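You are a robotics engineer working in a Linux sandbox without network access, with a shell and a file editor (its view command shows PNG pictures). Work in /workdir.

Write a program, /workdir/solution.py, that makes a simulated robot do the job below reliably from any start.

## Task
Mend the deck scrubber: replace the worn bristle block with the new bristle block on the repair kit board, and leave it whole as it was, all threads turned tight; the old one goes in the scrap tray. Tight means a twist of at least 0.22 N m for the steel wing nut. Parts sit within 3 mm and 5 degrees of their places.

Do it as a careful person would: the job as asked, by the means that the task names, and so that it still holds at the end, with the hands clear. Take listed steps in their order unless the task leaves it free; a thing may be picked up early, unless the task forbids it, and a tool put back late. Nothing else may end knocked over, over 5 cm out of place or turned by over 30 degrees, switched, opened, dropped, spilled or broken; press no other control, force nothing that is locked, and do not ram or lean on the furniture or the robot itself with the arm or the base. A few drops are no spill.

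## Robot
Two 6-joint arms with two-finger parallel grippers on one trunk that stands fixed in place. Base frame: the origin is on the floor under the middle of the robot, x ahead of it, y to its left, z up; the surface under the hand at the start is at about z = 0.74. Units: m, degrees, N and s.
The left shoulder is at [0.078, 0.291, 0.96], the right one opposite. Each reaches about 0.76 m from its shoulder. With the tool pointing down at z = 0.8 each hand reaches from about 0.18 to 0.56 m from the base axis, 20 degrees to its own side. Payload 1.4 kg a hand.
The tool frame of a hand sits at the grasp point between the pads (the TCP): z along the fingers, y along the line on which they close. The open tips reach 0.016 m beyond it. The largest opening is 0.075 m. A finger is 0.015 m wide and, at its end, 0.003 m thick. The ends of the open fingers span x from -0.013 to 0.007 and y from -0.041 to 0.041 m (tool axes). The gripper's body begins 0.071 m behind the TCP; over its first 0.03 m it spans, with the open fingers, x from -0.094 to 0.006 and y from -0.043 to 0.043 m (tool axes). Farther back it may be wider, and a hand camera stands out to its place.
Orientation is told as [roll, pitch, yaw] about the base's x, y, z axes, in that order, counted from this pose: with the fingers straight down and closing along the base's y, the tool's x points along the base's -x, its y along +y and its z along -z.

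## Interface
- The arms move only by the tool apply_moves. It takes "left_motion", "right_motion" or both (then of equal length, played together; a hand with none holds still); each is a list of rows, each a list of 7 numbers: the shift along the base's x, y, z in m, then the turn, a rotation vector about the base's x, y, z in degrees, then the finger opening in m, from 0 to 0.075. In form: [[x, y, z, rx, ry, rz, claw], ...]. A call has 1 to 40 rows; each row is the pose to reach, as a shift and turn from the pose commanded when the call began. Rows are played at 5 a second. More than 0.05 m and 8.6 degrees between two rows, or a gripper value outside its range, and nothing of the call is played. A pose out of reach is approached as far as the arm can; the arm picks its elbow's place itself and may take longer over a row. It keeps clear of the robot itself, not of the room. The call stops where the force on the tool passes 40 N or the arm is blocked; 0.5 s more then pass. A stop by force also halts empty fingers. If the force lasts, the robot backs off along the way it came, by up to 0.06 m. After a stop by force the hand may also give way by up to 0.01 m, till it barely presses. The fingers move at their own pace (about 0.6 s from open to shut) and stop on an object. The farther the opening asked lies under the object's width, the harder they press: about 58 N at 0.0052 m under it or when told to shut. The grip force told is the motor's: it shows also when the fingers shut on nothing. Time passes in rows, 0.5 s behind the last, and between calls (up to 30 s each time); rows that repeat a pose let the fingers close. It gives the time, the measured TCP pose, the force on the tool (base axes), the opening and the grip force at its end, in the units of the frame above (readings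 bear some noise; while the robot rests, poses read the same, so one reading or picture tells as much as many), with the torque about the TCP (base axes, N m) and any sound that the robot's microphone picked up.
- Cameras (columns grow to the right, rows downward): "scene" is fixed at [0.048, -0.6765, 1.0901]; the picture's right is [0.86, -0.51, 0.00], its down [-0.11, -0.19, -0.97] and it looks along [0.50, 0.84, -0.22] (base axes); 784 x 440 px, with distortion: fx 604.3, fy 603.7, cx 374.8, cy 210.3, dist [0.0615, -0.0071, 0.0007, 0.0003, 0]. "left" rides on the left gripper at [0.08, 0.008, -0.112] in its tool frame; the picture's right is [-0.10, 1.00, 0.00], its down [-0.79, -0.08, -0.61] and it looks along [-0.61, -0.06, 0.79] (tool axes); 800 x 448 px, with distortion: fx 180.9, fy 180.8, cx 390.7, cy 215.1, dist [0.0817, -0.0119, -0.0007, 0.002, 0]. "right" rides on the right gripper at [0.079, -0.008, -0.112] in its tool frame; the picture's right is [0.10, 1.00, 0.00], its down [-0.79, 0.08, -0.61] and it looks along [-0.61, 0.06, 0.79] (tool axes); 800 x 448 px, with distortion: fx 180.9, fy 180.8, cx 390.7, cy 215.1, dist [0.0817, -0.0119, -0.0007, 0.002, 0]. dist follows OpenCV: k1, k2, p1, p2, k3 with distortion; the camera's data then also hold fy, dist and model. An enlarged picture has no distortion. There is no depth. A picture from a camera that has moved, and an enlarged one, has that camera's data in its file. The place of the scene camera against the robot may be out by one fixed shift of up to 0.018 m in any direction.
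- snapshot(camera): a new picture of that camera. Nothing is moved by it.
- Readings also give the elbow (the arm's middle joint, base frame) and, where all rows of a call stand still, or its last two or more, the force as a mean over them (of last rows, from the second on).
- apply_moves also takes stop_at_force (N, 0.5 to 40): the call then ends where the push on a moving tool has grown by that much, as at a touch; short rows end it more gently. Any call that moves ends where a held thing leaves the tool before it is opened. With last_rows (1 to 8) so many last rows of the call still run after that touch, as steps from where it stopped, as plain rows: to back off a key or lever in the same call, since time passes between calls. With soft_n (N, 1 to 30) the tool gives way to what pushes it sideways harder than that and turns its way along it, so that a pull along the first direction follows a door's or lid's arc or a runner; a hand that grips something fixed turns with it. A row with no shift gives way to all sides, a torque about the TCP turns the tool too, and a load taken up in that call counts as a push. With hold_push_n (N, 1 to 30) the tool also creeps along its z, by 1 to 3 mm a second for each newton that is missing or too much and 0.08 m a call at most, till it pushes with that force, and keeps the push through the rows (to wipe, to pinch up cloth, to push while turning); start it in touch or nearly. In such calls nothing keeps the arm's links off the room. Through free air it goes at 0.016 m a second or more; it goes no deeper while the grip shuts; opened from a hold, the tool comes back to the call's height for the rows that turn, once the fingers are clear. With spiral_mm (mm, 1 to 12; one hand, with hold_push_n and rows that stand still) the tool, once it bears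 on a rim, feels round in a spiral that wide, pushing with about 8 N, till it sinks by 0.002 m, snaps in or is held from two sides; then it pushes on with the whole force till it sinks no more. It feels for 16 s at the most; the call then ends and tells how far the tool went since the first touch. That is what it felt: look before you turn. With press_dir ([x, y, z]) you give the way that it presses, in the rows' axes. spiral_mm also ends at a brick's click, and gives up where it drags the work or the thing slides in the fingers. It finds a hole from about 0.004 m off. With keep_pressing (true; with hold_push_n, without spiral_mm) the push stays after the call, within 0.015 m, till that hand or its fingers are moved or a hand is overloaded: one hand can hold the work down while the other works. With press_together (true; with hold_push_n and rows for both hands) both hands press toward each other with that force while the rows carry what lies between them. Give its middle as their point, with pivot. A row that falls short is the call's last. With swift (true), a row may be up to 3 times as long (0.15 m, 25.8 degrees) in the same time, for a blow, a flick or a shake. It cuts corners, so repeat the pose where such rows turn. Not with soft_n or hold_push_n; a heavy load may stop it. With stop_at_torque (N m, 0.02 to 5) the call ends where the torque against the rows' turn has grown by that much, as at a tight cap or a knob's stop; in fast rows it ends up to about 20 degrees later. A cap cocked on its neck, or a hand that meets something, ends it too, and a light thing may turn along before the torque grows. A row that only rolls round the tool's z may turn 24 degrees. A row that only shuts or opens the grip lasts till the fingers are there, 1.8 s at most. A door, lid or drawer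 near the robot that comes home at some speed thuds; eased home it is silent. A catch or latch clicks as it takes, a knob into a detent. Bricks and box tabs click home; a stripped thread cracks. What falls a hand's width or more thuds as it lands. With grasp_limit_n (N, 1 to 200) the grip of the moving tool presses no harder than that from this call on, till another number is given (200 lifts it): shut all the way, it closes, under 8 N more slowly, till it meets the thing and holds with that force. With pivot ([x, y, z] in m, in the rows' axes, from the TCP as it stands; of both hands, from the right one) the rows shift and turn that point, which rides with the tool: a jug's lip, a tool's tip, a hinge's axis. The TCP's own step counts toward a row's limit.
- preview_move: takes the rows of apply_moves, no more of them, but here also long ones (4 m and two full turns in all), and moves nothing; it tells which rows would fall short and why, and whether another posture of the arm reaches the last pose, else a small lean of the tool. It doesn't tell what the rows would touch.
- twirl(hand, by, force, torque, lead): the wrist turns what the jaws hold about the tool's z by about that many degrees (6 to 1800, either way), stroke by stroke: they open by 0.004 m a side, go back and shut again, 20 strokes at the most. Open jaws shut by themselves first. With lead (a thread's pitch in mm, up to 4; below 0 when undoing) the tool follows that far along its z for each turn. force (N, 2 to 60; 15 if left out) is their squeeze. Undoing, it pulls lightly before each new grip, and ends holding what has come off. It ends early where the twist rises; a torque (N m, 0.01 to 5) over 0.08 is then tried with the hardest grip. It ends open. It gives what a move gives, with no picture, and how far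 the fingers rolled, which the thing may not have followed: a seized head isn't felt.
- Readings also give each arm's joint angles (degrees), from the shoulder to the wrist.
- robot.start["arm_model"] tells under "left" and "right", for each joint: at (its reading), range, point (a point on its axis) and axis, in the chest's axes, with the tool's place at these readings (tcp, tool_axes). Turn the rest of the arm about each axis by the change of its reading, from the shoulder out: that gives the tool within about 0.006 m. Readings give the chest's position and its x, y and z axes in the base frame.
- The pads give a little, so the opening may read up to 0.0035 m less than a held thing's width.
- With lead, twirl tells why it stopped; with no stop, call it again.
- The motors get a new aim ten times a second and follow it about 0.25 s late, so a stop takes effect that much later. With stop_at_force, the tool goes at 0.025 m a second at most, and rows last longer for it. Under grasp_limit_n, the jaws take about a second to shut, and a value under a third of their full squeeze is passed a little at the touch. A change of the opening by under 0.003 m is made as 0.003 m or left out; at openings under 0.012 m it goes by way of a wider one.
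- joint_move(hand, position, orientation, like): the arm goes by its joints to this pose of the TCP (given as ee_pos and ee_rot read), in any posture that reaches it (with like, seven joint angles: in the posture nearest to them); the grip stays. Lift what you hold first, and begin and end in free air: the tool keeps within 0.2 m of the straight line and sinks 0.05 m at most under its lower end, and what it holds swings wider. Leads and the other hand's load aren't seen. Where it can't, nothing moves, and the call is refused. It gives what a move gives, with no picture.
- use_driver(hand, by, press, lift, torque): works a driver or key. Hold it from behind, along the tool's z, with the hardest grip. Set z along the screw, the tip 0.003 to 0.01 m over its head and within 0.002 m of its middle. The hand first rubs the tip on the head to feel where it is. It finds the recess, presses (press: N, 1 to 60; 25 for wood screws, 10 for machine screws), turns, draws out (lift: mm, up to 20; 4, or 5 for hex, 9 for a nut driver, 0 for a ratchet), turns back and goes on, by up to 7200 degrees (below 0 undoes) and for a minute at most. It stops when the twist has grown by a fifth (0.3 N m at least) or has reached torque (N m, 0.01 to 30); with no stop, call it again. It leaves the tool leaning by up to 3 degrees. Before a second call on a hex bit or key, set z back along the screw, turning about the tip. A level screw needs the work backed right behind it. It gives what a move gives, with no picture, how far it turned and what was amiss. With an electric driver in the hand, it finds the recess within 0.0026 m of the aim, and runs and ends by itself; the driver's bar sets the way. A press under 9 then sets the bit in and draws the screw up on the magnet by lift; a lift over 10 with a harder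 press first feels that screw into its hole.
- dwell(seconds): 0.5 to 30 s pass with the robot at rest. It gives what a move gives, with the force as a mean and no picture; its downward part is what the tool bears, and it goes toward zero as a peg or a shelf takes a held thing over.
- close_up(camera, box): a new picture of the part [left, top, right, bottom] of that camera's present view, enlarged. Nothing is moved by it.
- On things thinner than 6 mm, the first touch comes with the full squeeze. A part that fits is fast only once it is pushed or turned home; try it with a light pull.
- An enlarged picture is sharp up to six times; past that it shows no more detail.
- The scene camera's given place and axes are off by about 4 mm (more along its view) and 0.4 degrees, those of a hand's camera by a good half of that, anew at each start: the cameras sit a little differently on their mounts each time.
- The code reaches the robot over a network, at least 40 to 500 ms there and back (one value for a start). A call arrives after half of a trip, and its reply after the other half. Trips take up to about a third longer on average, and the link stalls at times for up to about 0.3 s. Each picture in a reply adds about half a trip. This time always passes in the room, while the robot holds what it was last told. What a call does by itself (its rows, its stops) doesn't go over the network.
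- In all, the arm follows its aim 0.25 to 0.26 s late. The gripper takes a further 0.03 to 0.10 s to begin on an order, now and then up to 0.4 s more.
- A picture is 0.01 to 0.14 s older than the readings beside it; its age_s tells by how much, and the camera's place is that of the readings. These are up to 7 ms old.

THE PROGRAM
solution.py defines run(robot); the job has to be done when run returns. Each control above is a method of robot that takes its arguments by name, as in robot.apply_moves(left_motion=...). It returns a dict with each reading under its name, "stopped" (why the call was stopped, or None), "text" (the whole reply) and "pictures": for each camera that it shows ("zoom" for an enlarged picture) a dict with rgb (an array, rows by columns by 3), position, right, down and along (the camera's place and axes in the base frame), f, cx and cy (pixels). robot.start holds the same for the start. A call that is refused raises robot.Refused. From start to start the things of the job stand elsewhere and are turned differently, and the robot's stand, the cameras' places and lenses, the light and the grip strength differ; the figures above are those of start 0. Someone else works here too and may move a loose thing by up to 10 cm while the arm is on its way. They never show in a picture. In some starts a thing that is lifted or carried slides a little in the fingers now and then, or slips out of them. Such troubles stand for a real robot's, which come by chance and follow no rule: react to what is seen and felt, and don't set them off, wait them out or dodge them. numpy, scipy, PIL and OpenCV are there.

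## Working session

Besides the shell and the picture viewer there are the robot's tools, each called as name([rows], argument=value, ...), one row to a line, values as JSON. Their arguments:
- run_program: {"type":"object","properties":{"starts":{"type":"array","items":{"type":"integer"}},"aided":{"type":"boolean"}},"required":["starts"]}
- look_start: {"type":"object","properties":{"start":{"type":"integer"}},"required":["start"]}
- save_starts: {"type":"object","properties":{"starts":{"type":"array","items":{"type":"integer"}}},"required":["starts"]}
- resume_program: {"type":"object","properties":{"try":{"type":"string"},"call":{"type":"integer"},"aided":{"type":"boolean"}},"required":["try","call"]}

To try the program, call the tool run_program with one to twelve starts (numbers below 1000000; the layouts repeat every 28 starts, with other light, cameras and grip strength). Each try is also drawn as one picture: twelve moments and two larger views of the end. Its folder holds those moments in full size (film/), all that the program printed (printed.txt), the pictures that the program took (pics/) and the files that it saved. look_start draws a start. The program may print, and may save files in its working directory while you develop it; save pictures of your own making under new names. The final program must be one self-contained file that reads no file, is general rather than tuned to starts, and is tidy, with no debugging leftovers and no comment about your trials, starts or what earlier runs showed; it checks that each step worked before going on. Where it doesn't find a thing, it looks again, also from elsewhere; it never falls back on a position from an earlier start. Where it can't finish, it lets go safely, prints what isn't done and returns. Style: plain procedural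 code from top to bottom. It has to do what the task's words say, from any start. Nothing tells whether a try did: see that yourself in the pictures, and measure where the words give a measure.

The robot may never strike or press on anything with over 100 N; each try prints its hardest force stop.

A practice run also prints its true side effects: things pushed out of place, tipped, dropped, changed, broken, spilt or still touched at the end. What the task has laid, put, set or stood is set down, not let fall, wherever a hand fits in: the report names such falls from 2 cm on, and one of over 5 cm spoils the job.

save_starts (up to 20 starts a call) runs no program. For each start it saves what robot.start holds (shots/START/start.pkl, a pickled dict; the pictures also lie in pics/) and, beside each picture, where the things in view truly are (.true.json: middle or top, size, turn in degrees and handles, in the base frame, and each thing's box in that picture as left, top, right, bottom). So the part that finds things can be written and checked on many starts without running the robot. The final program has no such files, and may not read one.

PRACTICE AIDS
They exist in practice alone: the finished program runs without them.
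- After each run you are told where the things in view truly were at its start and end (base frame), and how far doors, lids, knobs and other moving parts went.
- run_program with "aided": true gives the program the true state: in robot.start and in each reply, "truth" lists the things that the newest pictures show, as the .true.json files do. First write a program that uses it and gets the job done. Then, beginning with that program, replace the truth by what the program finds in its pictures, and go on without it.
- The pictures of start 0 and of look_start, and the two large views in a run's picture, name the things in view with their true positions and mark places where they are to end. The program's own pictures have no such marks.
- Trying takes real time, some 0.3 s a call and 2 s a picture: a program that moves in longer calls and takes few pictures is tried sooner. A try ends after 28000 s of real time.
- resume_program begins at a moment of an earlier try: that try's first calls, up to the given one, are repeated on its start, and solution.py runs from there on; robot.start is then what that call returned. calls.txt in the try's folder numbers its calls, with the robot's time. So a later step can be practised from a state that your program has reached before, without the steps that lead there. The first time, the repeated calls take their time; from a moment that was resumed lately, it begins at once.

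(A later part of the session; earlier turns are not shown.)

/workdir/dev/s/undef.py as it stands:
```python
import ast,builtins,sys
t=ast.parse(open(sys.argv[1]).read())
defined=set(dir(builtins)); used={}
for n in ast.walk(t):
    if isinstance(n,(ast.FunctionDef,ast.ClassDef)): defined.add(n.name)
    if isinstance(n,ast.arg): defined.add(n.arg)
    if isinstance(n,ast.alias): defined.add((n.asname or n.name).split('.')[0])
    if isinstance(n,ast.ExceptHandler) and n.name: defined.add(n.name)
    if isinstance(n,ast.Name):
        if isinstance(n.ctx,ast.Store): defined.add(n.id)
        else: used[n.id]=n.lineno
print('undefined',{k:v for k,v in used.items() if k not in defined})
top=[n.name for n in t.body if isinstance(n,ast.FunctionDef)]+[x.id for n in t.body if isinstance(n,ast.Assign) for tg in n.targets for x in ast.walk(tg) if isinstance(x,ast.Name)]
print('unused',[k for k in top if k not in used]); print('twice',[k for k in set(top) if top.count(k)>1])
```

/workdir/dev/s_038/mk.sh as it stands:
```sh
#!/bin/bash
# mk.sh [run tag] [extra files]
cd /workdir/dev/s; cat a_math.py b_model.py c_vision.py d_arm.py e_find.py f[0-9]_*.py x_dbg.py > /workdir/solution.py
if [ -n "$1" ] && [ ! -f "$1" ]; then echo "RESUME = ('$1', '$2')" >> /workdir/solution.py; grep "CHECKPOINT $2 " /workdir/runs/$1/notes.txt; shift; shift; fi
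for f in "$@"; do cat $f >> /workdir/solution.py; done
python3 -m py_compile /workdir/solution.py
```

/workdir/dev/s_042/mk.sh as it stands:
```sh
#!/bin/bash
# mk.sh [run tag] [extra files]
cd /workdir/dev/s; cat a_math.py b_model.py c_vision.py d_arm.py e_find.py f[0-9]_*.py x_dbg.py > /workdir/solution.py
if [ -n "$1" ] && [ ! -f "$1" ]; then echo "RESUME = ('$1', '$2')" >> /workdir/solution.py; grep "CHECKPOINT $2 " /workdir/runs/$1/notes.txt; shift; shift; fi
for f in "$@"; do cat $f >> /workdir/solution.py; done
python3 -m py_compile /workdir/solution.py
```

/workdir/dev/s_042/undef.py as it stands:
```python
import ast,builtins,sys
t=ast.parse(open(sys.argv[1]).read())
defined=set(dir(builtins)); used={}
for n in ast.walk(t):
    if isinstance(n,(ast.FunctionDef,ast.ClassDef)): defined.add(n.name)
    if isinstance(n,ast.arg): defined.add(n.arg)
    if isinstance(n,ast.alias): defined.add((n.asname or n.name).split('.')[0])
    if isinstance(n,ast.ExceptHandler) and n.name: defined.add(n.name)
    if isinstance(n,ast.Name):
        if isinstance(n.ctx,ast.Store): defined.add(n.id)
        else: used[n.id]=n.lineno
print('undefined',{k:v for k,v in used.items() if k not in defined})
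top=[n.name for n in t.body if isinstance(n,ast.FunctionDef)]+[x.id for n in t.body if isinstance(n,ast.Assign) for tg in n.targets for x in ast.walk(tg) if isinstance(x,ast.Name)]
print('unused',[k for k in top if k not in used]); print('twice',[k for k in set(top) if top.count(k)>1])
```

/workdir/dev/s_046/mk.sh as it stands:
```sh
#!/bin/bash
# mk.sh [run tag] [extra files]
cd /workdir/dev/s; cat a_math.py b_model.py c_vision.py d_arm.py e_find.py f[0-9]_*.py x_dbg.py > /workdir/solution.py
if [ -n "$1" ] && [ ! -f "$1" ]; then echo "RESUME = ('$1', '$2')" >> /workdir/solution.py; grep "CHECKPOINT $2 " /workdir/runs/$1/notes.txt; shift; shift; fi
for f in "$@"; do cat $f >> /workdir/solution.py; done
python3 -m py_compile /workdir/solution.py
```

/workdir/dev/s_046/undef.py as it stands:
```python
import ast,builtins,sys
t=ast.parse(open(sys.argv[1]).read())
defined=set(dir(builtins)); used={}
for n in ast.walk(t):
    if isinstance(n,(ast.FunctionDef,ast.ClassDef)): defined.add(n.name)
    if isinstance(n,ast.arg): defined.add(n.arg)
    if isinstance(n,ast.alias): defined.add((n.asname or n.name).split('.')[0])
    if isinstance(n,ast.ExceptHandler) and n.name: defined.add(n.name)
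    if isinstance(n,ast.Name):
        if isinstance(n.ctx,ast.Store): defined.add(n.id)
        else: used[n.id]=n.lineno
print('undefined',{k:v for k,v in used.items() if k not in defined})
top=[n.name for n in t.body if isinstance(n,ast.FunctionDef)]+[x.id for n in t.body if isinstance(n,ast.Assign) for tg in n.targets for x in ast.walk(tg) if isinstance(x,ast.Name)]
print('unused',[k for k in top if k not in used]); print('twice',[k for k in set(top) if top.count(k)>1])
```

run_program(starts=[1008,1009,1010,1011,1012,1013,1014,1015,1016,1017,1018,1019])

```text
start 1008: the program ran to its end; ended at 1299 s after 731 calls; force stops 0; side effects: none; picture: runs/047_start1008/film.png
truly, at the start (base frame, m): bristle block middle [0.51, 0.134, 0.787], turned -90.0 degrees; bristle block middle [0.51, 0.078, 0.787], turned -90.0 degrees; bristle block middle [0.542, -0.215, 0.775], turned 134.0 degrees; bristle block middle [0.51, -0.034, 0.787], turned -90.0 degrees; clamp bar middle [0.476, 0.05, 0.772], turned -90.0 degrees; steel wing nut middle [0.476, 0.05, 0.788], turned -90.0 degrees; worn bristle block middle [0.51, 0.022, 0.778], turned -90.0 degrees; scrap top [0.505, 0.285, 0.753], turned -90.0 degrees; scrap tray middle [0.505, 0.285, 0.763], turned -90.0 degrees; scrubber holder middle [0.497, 0.05, 0.769], turned -90.0 degrees; repair kit board middle [0.49, 0.05, 0.747], turned -90.0 degrees
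truly, at the end (base frame, m): bristle block middle [0.51, 0.134, 0.787], turned -90.0 degrees; bristle block middle [0.51, 0.079, 0.787], turned -91.0 degrees; bristle block middle [0.509, 0.022, 0.787], turned -90.0 degrees; bristle block middle [0.509, -0.033, 0.787], turned -90.0 degrees; clamp bar middle [0.476, 0.05, 0.772], turned -90.0 degrees; steel wing nut middle [0.476, 0.05, 0.788], turned 6.0 degrees; worn bristle block middle [0.504, 0.28, 0.77], turned -89.0 degrees; scrap top [0.505, 0.285, 0.753], turned -90.0 degrees; scrap tray middle [0.505, 0.285, 0.763], turned -90.0 degrees; blue work t-shirt middle [0.457, -0.553, 0.784], its own corners (two of the hem, then the upper outer ends) [[0.466, -0.647, 0.743], [0.439, -0.543, 0.742], [0.586, -0.634, 0.752], [0.398, -0.622, 0.741]], the middle of its top edge [0.49, -0.443, 0.745], 12% lying open; scrubber holder middle [0.497, 0.05, 0.769], turned -91.0 degrees; repair kit board middle [0.49, 0.05, 0.747], turned -90.0 degrees
The wing nut is tight: it withstands 0.59 N m.

start 1009: the program ran to its end; ended at 1158 s after 789 calls; force stops 0; side effects: none; picture: runs/047_start1009/film.png
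truly, at the start (base frame, m): bristle block middle [0.51, 0.134, 0.787], turned -90.0 degrees; bristle block middle [0.51, 0.078, 0.787], turned -90.0 degrees; bristle block middle [0.437, -0.168, 0.775], turned 174.0 degrees; bristle block middle [0.51, -0.034, 0.787], turned -90.0 degrees; clamp bar middle [0.476, 0.05, 0.772], turned -90.0 degrees; steel wing nut middle [0.476, 0.05, 0.788], turned -90.0 degrees; worn bristle block middle [0.51, 0.022, 0.778], turned -90.0 degrees; scrap top [0.505, 0.285, 0.753], turned -90.0 degrees; blue work t-shirt middle [0.457, -0.553, 0.784], its own corners (two of the hem, then the upper outer ends) [[0.466, -0.647, 0.743], [0.439, -0.543, 0.742], [0.586, -0.634, 0.752], [0.398, -0.622, 0.741]], the middle of its top edge [0.49, -0.443, 0.745], 12% lying open; scrubber holder middle [0.497, 0.05, 0.769], turned -90.0 degrees; repair kit board middle [0.49, 0.05, 0.747], turned -90.0 degrees; scrap tray middle [0.505, 0.285, 0.763], turned -90.0 degrees
truly, at the end (base frame, m): bristle block middle [0.51, 0.133, 0.787], turned -90.0 degrees; bristle block middle [0.509, 0.078, 0.787], turned -91.0 degrees; bristle block middle [0.509, 0.021, 0.787], turned -90.0 degrees; bristle block middle [0.509, -0.035, 0.787], turned -91.0 degrees; clamp bar middle [0.475, 0.049, 0.772], turned -90.0 degrees; steel wing nut middle [0.476, 0.05, 0.788], turned -8.0 degrees; worn bristle block middle [0.509, 0.279, 0.77], turned -87.0 degrees; scrap top [0.505, 0.285, 0.753], turned -90.0 degrees; scrap tray middle [0.505, 0.285, 0.763], turned -90.0 degrees; blue work t-shirt middle [0.457, -0.553, 0.784], its own corners (two of the hem, then the upper outer ends) [[0.466, -0.647, 0.743], [0.439, -0.543, 0.742], [0.586,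 -0.634, 0.752], [0.398, -0.622, 0.741]], the middle of its top edge [0.49, -0.443, 0.745], 12% lying open; scrubber holder middle [0.497, 0.049, 0.769], turned -90.0 degrees; repair kit board middle [0.49, 0.05, 0.747], turned -90.0 degrees
Taking up the step again, because the new block has slid in the fingers.
Taking up the step again, because the new block has slid in the fingers.
The wing nut is tight: it withstands 0.69 N m.

start 1010: the program ran to its end; ended at 1044 s after 696 calls; force stops 0; side effects: none; picture: runs/047_start1010/film.png
truly, at the start (base frame, m): bristle block middle [0.51, 0.134, 0.787], turned -90.0 degrees; bristle block middle [0.51, 0.078, 0.787], turned -90.0 degrees; bristle block middle [0.477, -0.16, 0.775], turned -46.0 degrees; bristle block middle [0.51, -0.034, 0.787], turned -90.0 degrees; clamp bar middle [0.476, 0.05, 0.772], turned -90.0 degrees; steel wing nut middle [0.476, 0.05, 0.788], turned -90.0 degrees; worn bristle block middle [0.51, 0.022, 0.778], turned -90.0 degrees; scrap top [0.505, 0.285, 0.753], turned -90.0 degrees; scrubber holder middle [0.497, 0.05, 0.769], turned -90.0 degrees; repair kit board middle [0.49, 0.05, 0.747], turned -90.0 degrees; scrap tray middle [0.505, 0.285, 0.763], turned -90.0 degrees
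truly, at the end (base frame, m): bristle block middle [0.51, 0.134, 0.787], turned -90.0 degrees; bristle block middle [0.509, 0.079, 0.787], turned -91.0 degrees; bristle block middle [0.509, 0.021, 0.787], turned -90.0 degrees; bristle block middle [0.509, -0.034, 0.787], turned -91.0 degrees; clamp bar middle [0.475, 0.049, 0.772], turned -90.0 degrees; steel wing nut middle [0.476, 0.05, 0.788], turned 9.0 degrees; worn bristle block middle [0.507, 0.281, 0.77], turned -87.0 degrees; scrap top [0.505, 0.285, 0.753], turned -90.0 degrees; scrap tray middle [0.505, 0.285, 0.763], turned -90.0 degrees; blue work t-shirt middle [0.457, -0.553, 0.784], its own corners (two of the hem, then the upper outer ends) [[0.466, -0.647, 0.743], [0.439, -0.543, 0.742], [0.586, -0.634, 0.752], [0.398, -0.622, 0.741]], the middle of its top edge [0.49, -0.443, 0.745], 12% lying open; scrubber holder middle [0.497, 0.05, 0.769], turned -91.0 degrees; repair kit board middle [0.49, 0.05, 0.747], turned -90.0 degrees
The wing nut is tight: it withstands 0.60 N m.

start 1011: the program ran to its end; ended at 1141 s after 722 calls; force stops 0; side effects: none; picture: runs/047_start1011/film.png
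truly, at the start (base frame, m): bristle block middle [0.407, 0.102, 0.787], turned -45.0 degrees; bristle block middle [0.447, 0.062, 0.787], turned -45.0 degrees; bristle block middle [0.623, -0.164, 0.775], turned 2.0 degrees; bristle block middle [0.526, -0.017, 0.787], turned -45.0 degrees; clamp bar middle [0.443, 0.018, 0.772], turned -45.0 degrees; steel wing nut middle [0.443, 0.018, 0.788], turned -45.0 degrees; worn bristle block middle [0.486, 0.022, 0.778], turned -45.0 degrees; scrap top [0.297, 0.205, 0.753], turned -45.0 degrees; scrap tray middle [0.297, 0.205, 0.763], turned -45.0 degrees; scrubber holder middle [0.458, 0.034, 0.769], turned -45.0 degrees; repair kit board middle [0.453, 0.028, 0.747], turned -45.0 degrees
truly, at the end (base frame, m): bristle block middle [0.407, 0.102, 0.787], turned -45.0 degrees; bristle block middle [0.446, 0.063, 0.787], turned -46.0 degrees; bristle block middle [0.486, 0.022, 0.787], turned -46.0 degrees; bristle block middle [0.524, -0.017, 0.787], turned -45.0 degrees; clamp bar middle [0.442, 0.018, 0.772], turned -46.0 degrees; steel wing nut middle [0.442, 0.019, 0.788], turned 40.0 degrees; worn bristle block middle [0.295, 0.204, 0.77], turned -42.0 degrees; scrap top [0.297, 0.205, 0.753], turned -45.0 degrees; scrap tray middle [0.297, 0.205, 0.763], turned -45.0 degrees; scrubber holder middle [0.457, 0.034, 0.769], turned -45.0 degrees; repair kit board middle [0.452, 0.028, 0.747], turned -45.0 degrees
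Taking up the step again, because the wing nut is not where it was.
The wing nut is tight: it withstands 0.64 N m.

start 1012: the program ran to its end; ended at 1275 s after 922 calls; force stops 0; side effects: none; picture: runs/047_start1012/film.png
truly, at the start (base frame, m): bristle block middle [0.407, 0.102, 0.787], turned -45.0 degrees; bristle block middle [0.447, 0.062, 0.787], turned -45.0 degrees; bristle block middle [0.594, -0.132, 0.775], turned 170.0 degrees; bristle block middle [0.526, -0.017, 0.787], turned -45.0 degrees; clamp bar middle [0.443, 0.018, 0.772], turned -45.0 degrees; steel wing nut middle [0.443, 0.018, 0.788], turned -45.0 degrees; worn bristle block middle [0.486, 0.022, 0.778], turned -45.0 degrees; scrap top [0.297, 0.205, 0.753], turned -45.0 degrees; scrap tray middle [0.297, 0.205, 0.763], turned -45.0 degrees; scrubber holder middle [0.458, 0.034, 0.769], turned -45.0 degrees; repair kit board middle [0.453, 0.028, 0.747], turned -45.0 degrees
truly, at the end (base frame, m): bristle block middle [0.407, 0.103, 0.787], turned -46.0 degrees; bristle block middle [0.446, 0.063, 0.787], turned -46.0 degrees; bristle block middle [0.487, 0.023, 0.787], turned -45.0 degrees; bristle block middle [0.525, -0.017, 0.787], turned -45.0 degrees; clamp bar middle [0.443, 0.019, 0.772], turned -46.0 degrees; steel wing nut middle [0.442, 0.019, 0.788], turned 60.0 degrees; worn bristle block middle [0.298, 0.201, 0.77], turned -43.0 degrees; scrap top [0.297, 0.206, 0.753], turned -45.0 degrees; scrap tray middle [0.297, 0.206, 0.763], turned -45.0 degrees; scrubber holder middle [0.458, 0.034, 0.769], turned -45.0 degrees; repair kit board middle [0.453, 0.029, 0.747], turned -45.0 degrees
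Taking up the step again, because the new block is not where it was.
Taking up the step again, because the clamp bar does not go onto its pin.
The wing nut is tight: it withstands 0.56 N m.

start 1013: the program ran to its end; ended at 1034 s after 686 calls; force stops 0; side effects: none; picture: runs/047_start1013/film.png
truly, at the start (base frame, m): bristle block middle [0.407, 0.101, 0.787], turned -45.0 degrees; bristle block middle [0.447, 0.062, 0.787], turned -45.0 degrees; bristle block middle [0.581, -0.135, 0.775], turned -85.0 degrees; bristle block middle [0.526, -0.017, 0.787], turned -45.0 degrees; clamp bar middle [0.443, 0.018, 0.772], turned -45.0 degrees; steel wing nut middle [0.443, 0.018, 0.788], turned -45.0 degrees; worn bristle block middle [0.486, 0.022, 0.778], turned -45.0 degrees; scrap top [0.297, 0.205, 0.753], turned -45.0 degrees; scrap tray middle [0.297, 0.205, 0.763], turned -45.0 degrees; scrubber holder middle [0.458, 0.033, 0.769], turned -45.0 degrees; repair kit board middle [0.453, 0.028, 0.747], turned -45.0 degrees
truly, at the end (base frame, m): bristle block middle [0.407, 0.102, 0.787], turned -45.0 degrees; bristle block middle [0.446, 0.062, 0.787], turned -46.0 degrees; bristle block middle [0.486, 0.022, 0.787], turned -45.0 degrees; bristle block middle [0.525, -0.018, 0.787], turned -46.0 degrees; clamp bar middle [0.443, 0.017, 0.772], turned -45.0 degrees; steel wing nut middle [0.442, 0.018, 0.788], turned 50.0 degrees; worn bristle block middle [0.29, 0.2, 0.77], turned -42.0 degrees; scrap top [0.297, 0.205, 0.753], turned -45.0 degrees; scrap tray middle [0.297, 0.205, 0.763], turned -45.0 degrees; scrubber holder middle [0.458, 0.033, 0.769], turned -46.0 degrees; repair kit board middle [0.452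, 0.028, 0.747], turned -45.0 degrees
The wing nut is tight: it withstands 0.63 N m.

start 1014: the program ran to its end; ended at 1251 s after 735 calls; force stops 0; side effects: none; picture: runs/047_start1014/film.png
truly, at the start (base frame, m): bristle block middle [0.51, 0.134, 0.787], turned -90.0 degrees; bristle block middle [0.51, 0.078, 0.787], turned -90.0 degrees; bristle block middle [0.569, -0.179, 0.775], turned 136.0 degrees; bristle block middle [0.51, -0.034, 0.787], turned -90.0 degrees; clamp bar middle [0.476, 0.05, 0.772], turned -90.0 degrees; steel wing nut middle [0.476, 0.05, 0.788], turned -90.0 degrees; worn bristle block middle [0.51, 0.022, 0.778], turned -90.0 degrees; scrap top [0.505, 0.285, 0.753], turned -90.0 degrees; blue work t-shirt middle [0.457, -0.553, 0.784], its own corners (two of the hem, then the upper outer ends) [[0.466, -0.647, 0.743], [0.439, -0.543, 0.742], [0.586, -0.634, 0.752], [0.398, -0.622, 0.741]], the middle of its top edge [0.49, -0.443, 0.745], 12% lying open; scrubber holder middle [0.497, 0.05, 0.769], turned -90.0 degrees; repair kit board middle [0.49, 0.05, 0.747], turned -90.0 degrees; scrap tray middle [0.505, 0.285, 0.763], turned -90.0 degrees
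truly, at the end (base frame, m): bristle block middle [0.51, 0.134, 0.787], turned -90.0 degrees; bristle block middle [0.51, 0.079, 0.787], turned -91.0 degrees; bristle block middle [0.509, 0.021, 0.787], turned -91.0 degrees; bristle block middle [0.509, -0.033, 0.787], turned -91.0 degrees; clamp bar middle [0.477, 0.05, 0.772], turned -91.0 degrees; steel wing nut middle [0.476, 0.05, 0.788], turned 8.0 degrees; worn bristle block middle [0.504, 0.28, 0.77], turned -87.0 degrees; scrap top [0.505, 0.285, 0.753], turned -90.0 degrees; scrap tray middle [0.505, 0.285, 0.763], turned -90.0 degrees; blue work t-shirt middle [0.457, -0.553, 0.784], its own corners (two of the hem, then the upper outer ends) [[0.466, -0.647, 0.743], [0.439, -0.543, 0.742], [0.586, -0.634, 0.752], [0.398, -0.622, 0.741]], the middle of its top edge [0.49, -0.443, 0.745], 12% lying open; scrubber holder middle [0.497, 0.05, 0.769], turned -90.0 degrees; repair kit board middle [0.49, 0.05, 0.747], turned -90.0 degrees
The wing nut is tight: it withstands 0.55 N m.

start 1015: the program ran to its end; ended at 1311 s after 728 calls; force stops 0; side effects: none; picture: runs/047_start1015/film.png
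truly, at the start (base frame, m): bristle block middle [0.51, 0.134, 0.787], turned -90.0 degrees; bristle block middle [0.51, 0.078, 0.787], turned -90.0 degrees; bristle block middle [0.554, -0.145, 0.775], turned 52.0 degrees; bristle block middle [0.51, -0.034, 0.787], turned -90.0 degrees; clamp bar middle [0.476, 0.05, 0.772], turned -90.0 degrees; steel wing nut middle [0.476, 0.05, 0.788], turned -90.0 degrees; worn bristle block middle [0.51, 0.022, 0.778], turned -90.0 degrees; scrap top [0.505, 0.285, 0.753], turned -90.0 degrees; scrubber holder middle [0.497, 0.05, 0.769], turned -90.0 degrees; repair kit board middle [0.49, 0.05, 0.747], turned -90.0 degrees; blue work t-shirt middle [0.457, -0.553, 0.784], its own corners (two of the hem, then the upper outer ends) [[0.466, -0.647, 0.743], [0.439, -0.543, 0.742], [0.586, -0.634, 0.752], [0.398, -0.622, 0.741]], the middle of its top edge [0.49, -0.443, 0.745], 12% lying open; scrap tray middle [0.505, 0.285, 0.763], turned -90.0 degrees
truly, at the end (base frame, m): bristle block middle [0.51, 0.134, 0.787], turned -90.0 degrees; bristle block middle [0.509, 0.079, 0.787], turned -91.0 degrees; bristle block middle [0.509, 0.021, 0.787], turned -91.0 degrees; bristle block middle [0.509, -0.034, 0.787], turned -90.0 degrees; clamp bar middle [0.476, 0.05, 0.772], turned -90.0 degrees; steel wing nut middle [0.476, 0.05, 0.788], turned 6.0 degrees; worn bristle block middle [0.519, 0.281, 0.77], turned -90.0 degrees; scrap top [0.505, 0.285, 0.753], turned -90.0 degrees; scrap tray middle [0.505, 0.285, 0.763], turned -90.0 degrees; blue work t-shirt middle [0.457, -0.553, 0.784], its own corners (two of the hem, then the upper outer ends) [[0.466, -0.647, 0.743], [0.439, -0.543, 0.742], [0.586, -0.634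, 0.752], [0.398, -0.622, 0.741]], the middle of its top edge [0.49, -0.443, 0.745], 12% lying open; scrubber holder middle [0.497, 0.05, 0.769], turned -91.0 degrees; repair kit board middle [0.49, 0.05, 0.747], turned -90.0 degrees
Taking up the step again, because the new block is not where it was.
The wing nut is tight: it withstands 0.72 N m.

start 1016: the program ran to its end; ended at 1020 s after 695 calls; force stops 0; side effects: none; picture: runs/047_start1016/film.png
truly, at the start (base frame, m): bristle block middle [0.51, 0.134, 0.787], turned -90.0 degrees; bristle block middle [0.51, 0.078, 0.787], turned -90.0 degrees; bristle block middle [0.551, -0.14, 0.775], turned -78.0 degrees; bristle block middle [0.51, -0.034, 0.787], turned -90.0 degrees; clamp bar middle [0.476, 0.05, 0.772], turned -90.0 degrees; steel wing nut middle [0.476, 0.05, 0.788], turned -90.0 degrees; worn bristle block middle [0.51, 0.022, 0.778], turned -90.0 degrees; scrap top [0.505, 0.285, 0.753], turned -90.0 degrees; scrap tray middle [0.505, 0.285, 0.763], turned -90.0 degrees; scrubber holder middle [0.497, 0.05, 0.769], turned -90.0 degrees; repair kit board middle [0.49, 0.05, 0.747], turned -90.0 degrees
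truly, at the end (base frame, m): bristle block middle [0.511, 0.134, 0.787], turned -90.0 degrees; bristle block middle [0.51, 0.079, 0.787], turned -91.0 degrees; bristle block middle [0.51, 0.022, 0.787], turned -91.0 degrees; bristle block middle [0.509, -0.034, 0.787], turned -90.0 degrees; clamp bar middle [0.477, 0.05, 0.772], turned -90.0 degrees; steel wing nut middle [0.476, 0.051, 0.788], turned 11.0 degrees; worn bristle block middle [0.508, 0.278, 0.77], turned -90.0 degrees; scrap top [0.506, 0.285, 0.753], turned -90.0 degrees; scrap tray middle [0.506, 0.285, 0.763], turned -90.0 degrees; blue work t-shirt middle [0.457, -0.553, 0.784], its own corners (two of the hem, then the upper outer ends) [[0.466, -0.647, 0.743], [0.439, -0.543, 0.742], [0.586, -0.634, 0.752], [0.398, -0.622, 0.741]], the middle of its top edge [0.49, -0.443, 0.745], 12% lying open; scrubber holder middle [0.498, 0.051, 0.769], turned -90.0 degrees; repair kit board middle [0.49, 0.05, 0.747], turned -90.0 degrees
The wing nut is tight: it withstands 0.56 N m.

start 1017: the program ran to its end; ended at 1101 s after 765 calls; force stops 0; side effects: none; picture: runs/047_start1017/film.png
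truly, at the start (base frame, m): bristle block middle [0.407, 0.102, 0.787], turned -45.0 degrees; bristle block middle [0.447, 0.062, 0.787], turned -45.0 degrees; bristle block middle [0.571, -0.132, 0.775], turned -157.0 degrees; bristle block middle [0.526, -0.017, 0.787], turned -45.0 degrees; clamp bar middle [0.443, 0.018, 0.772], turned -45.0 degrees; steel wing nut middle [0.443, 0.018, 0.788], turned -45.0 degrees; worn bristle block middle [0.486, 0.022, 0.778], turned -45.0 degrees; scrap top [0.297, 0.205, 0.753], turned -45.0 degrees; scrap tray middle [0.297, 0.205, 0.763], turned -45.0 degrees; scrubber holder middle [0.458, 0.034, 0.769], turned -45.0 degrees; repair kit board middle [0.453, 0.028, 0.747], turned -45.0 degrees
truly, at the end (base frame, m): bristle block middle [0.407, 0.102, 0.787], turned -45.0 degrees; bristle block middle [0.446, 0.062, 0.787], turned -46.0 degrees; bristle block middle [0.486, 0.022, 0.787], turned -45.0 degrees; bristle block middle [0.525, -0.018, 0.787], turned -45.0 degrees; clamp bar middle [0.442, 0.017, 0.772], turned -45.0 degrees; steel wing nut middle [0.442, 0.018, 0.788], turned 58.0 degrees; worn bristle block middle [0.295, 0.203, 0.77], turned -46.0 degrees; scrap top [0.297, 0.205, 0.753], turned -45.0 degrees; scrap tray middle [0.297, 0.205, 0.763], turned -45.0 degrees; scrubber holder middle [0.457, 0.033, 0.769], turned -46.0 degrees; repair kit board middle [0.452, 0.028, 0.747], turned -45.0 degrees
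Taking up the step again, because the new block is not where it was.
The wing nut is tight: it withstands 0.61 N m.

start 1018: the program ran to its end; ended at 1088 s after 767 calls; force stops 0; side effects: none; picture: runs/047_start1018/film.png
truly, at the start (base frame, m): bristle block middle [0.51, 0.134, 0.787], turned -90.0 degrees; bristle block middle [0.51, 0.078, 0.787], turned -90.0 degrees; bristle block middle [0.567, -0.22, 0.775], turned 95.0 degrees; bristle block middle [0.51, -0.034, 0.787], turned -90.0 degrees; clamp bar middle [0.476, 0.05, 0.772], turned -90.0 degrees; steel wing nut middle [0.476, 0.05, 0.788], turned -90.0 degrees; worn bristle block middle [0.51, 0.022, 0.778], turned -90.0 degrees; scrap top [0.505, 0.285, 0.753], turned -90.0 degrees; scrubber holder middle [0.497, 0.05, 0.769], turned -90.0 degrees; repair kit board middle [0.49, 0.05, 0.747], turned -90.0 degrees; scrap tray middle [0.505, 0.285, 0.763], turned -90.0 degrees
truly, at the end (base frame, m): bristle block middle [0.51, 0.134, 0.787], turned -90.0 degrees; bristle block middle [0.51, 0.079, 0.787], turned -91.0 degrees; bristle block middle [0.509, 0.021, 0.787], turned -90.0 degrees; bristle block middle [0.509, -0.034, 0.787], turned -90.0 degrees; clamp bar middle [0.475, 0.049, 0.772], turned -90.0 degrees; steel wing nut middle [0.476, 0.05, 0.788], turned 9.0 degrees; worn bristle block middle [0.504, 0.28, 0.77], turned -90.0 degrees; scrap top [0.505, 0.285, 0.753], turned -90.0 degrees; scrap tray middle [0.505, 0.285, 0.763], turned -90.0 degrees; blue work t-shirt middle [0.457, -0.553, 0.784], its own corners (two of the hem, then the upper outer ends) [[0.466, -0.647, 0.743], [0.439, -0.543, 0.742], [0.586, -0.634, 0.752],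 [0.398, -0.622, 0.741]], the middle of its top edge [0.49, -0.443, 0.745], 12% lying open; scrubber holder middle [0.497, 0.05, 0.769], turned -91.0 degrees; repair kit board middle [0.49, 0.05, 0.747], turned -90.0 degrees
The wing nut is tight: it withstands 0.52 N m.

start 1019: the program ran to its end; ended at 1066 s after 722 calls; force stops 0; side effects: none; picture: runs/047_start1019/film.png
truly, at the start (base frame, m): bristle block middle [0.407, 0.102, 0.787], turned -45.0 degrees; bristle block middle [0.447, 0.062, 0.787], turned -45.0 degrees; bristle block middle [0.643, -0.168, 0.775], turned -67.0 degrees; bristle block middle [0.526, -0.017, 0.787], turned -45.0 degrees; clamp bar middle [0.443, 0.018, 0.772], turned -45.0 degrees; steel wing nut middle [0.443, 0.018, 0.788], turned -45.0 degrees; worn bristle block middle [0.486, 0.022, 0.778], turned -45.0 degrees; scrap top [0.297, 0.205, 0.753], turned -45.0 degrees; scrap tray middle [0.297, 0.205, 0.763], turned -45.0 degrees; scrubber holder middle [0.458, 0.034, 0.769], turned -45.0 degrees; repair kit board middle [0.453, 0.028, 0.747], turned -45.0 degrees
truly, at the end (base frame, m): bristle block middle [0.406, 0.102, 0.787], turned -45.0 degrees; bristle block middle [0.445, 0.063, 0.787], turned -46.0 degrees; bristle block middle [0.485, 0.022, 0.787], turned -45.0 degrees; bristle block middle [0.524, -0.017, 0.787], turned -45.0 degrees; clamp bar middle [0.441, 0.018, 0.772], turned -45.0 degrees; steel wing nut middle [0.441, 0.019, 0.788], turned 54.0 degrees; worn bristle block middle [0.296, 0.203, 0.77], turned -46.0 degrees; scrap top [0.297, 0.205, 0.753], turned -45.0 degrees; scrap tray middle [0.297, 0.205, 0.763], turned -45.0 degrees; scrubber holder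 middle [0.456, 0.034, 0.769], turned -45.0 degrees; repair kit board middle [0.452, 0.028, 0.747], turned -45.0 degrees
The wing nut is tight: it withstands 0.63 N m.
```

View /workdir/runs/047_start1012/film.png

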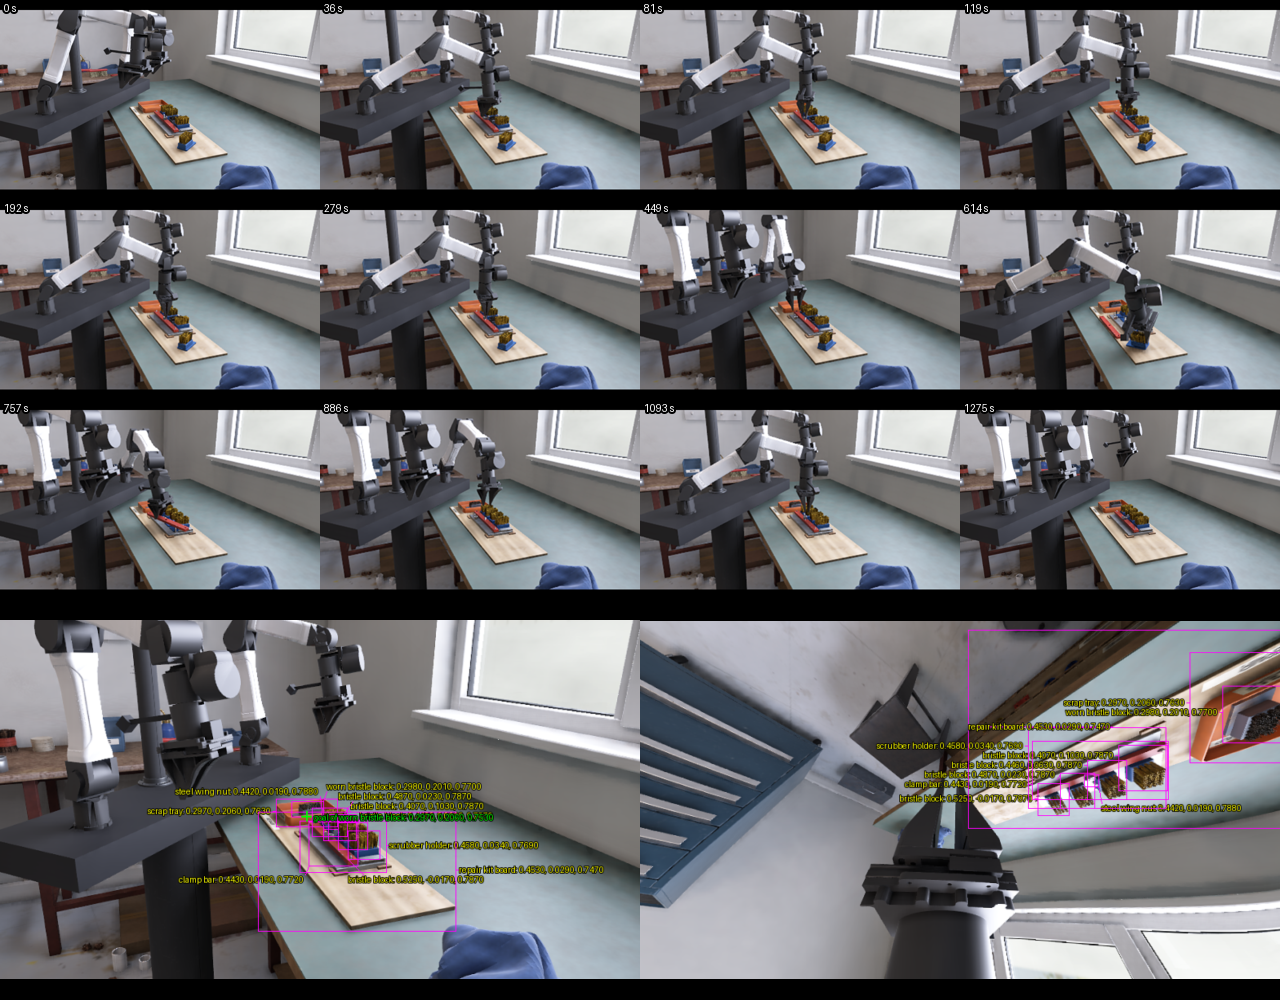

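```bash
cd /workdir/runs/047_start1012; ls; ls film | head -20; ls pics | wc -l; sed -n '1,5p' calls.txt | cut -c1-200
```

```text
calls.txt
film
film.png
pics
printed.txt
solution.py
00_0s.png
01_36s.png
02_81s.png
03_119s.png
04_192s.png
05_279s.png
06_449s.png
07_614s.png
08_757s.png
09_886s.png
10_1093s.png
11_1275s.png
432
1 1.8 s apply_moves
2 4.0 s apply_moves
3 5.3 s apply_moves
4 7.1 s apply_moves
5 7.2 s close_up
```

```bash
cd /workdir/dev/s; cp -r /workdir/dev/s /workdir/dev/s_047; ./mk.sh; python3 undef.py /workdir/solution.py; python3 -c "print([n%28 for n in (50020,50021,50022,50023,50024,50025,50026,50027,50028,50029,50030,50031)])"
```

```text
undefined {}
unused ['scene_shot', 'tru']
twice []
[12, 13, 14, 15, 16, 17, 18, 19, 20, 21, 22, 23]
```

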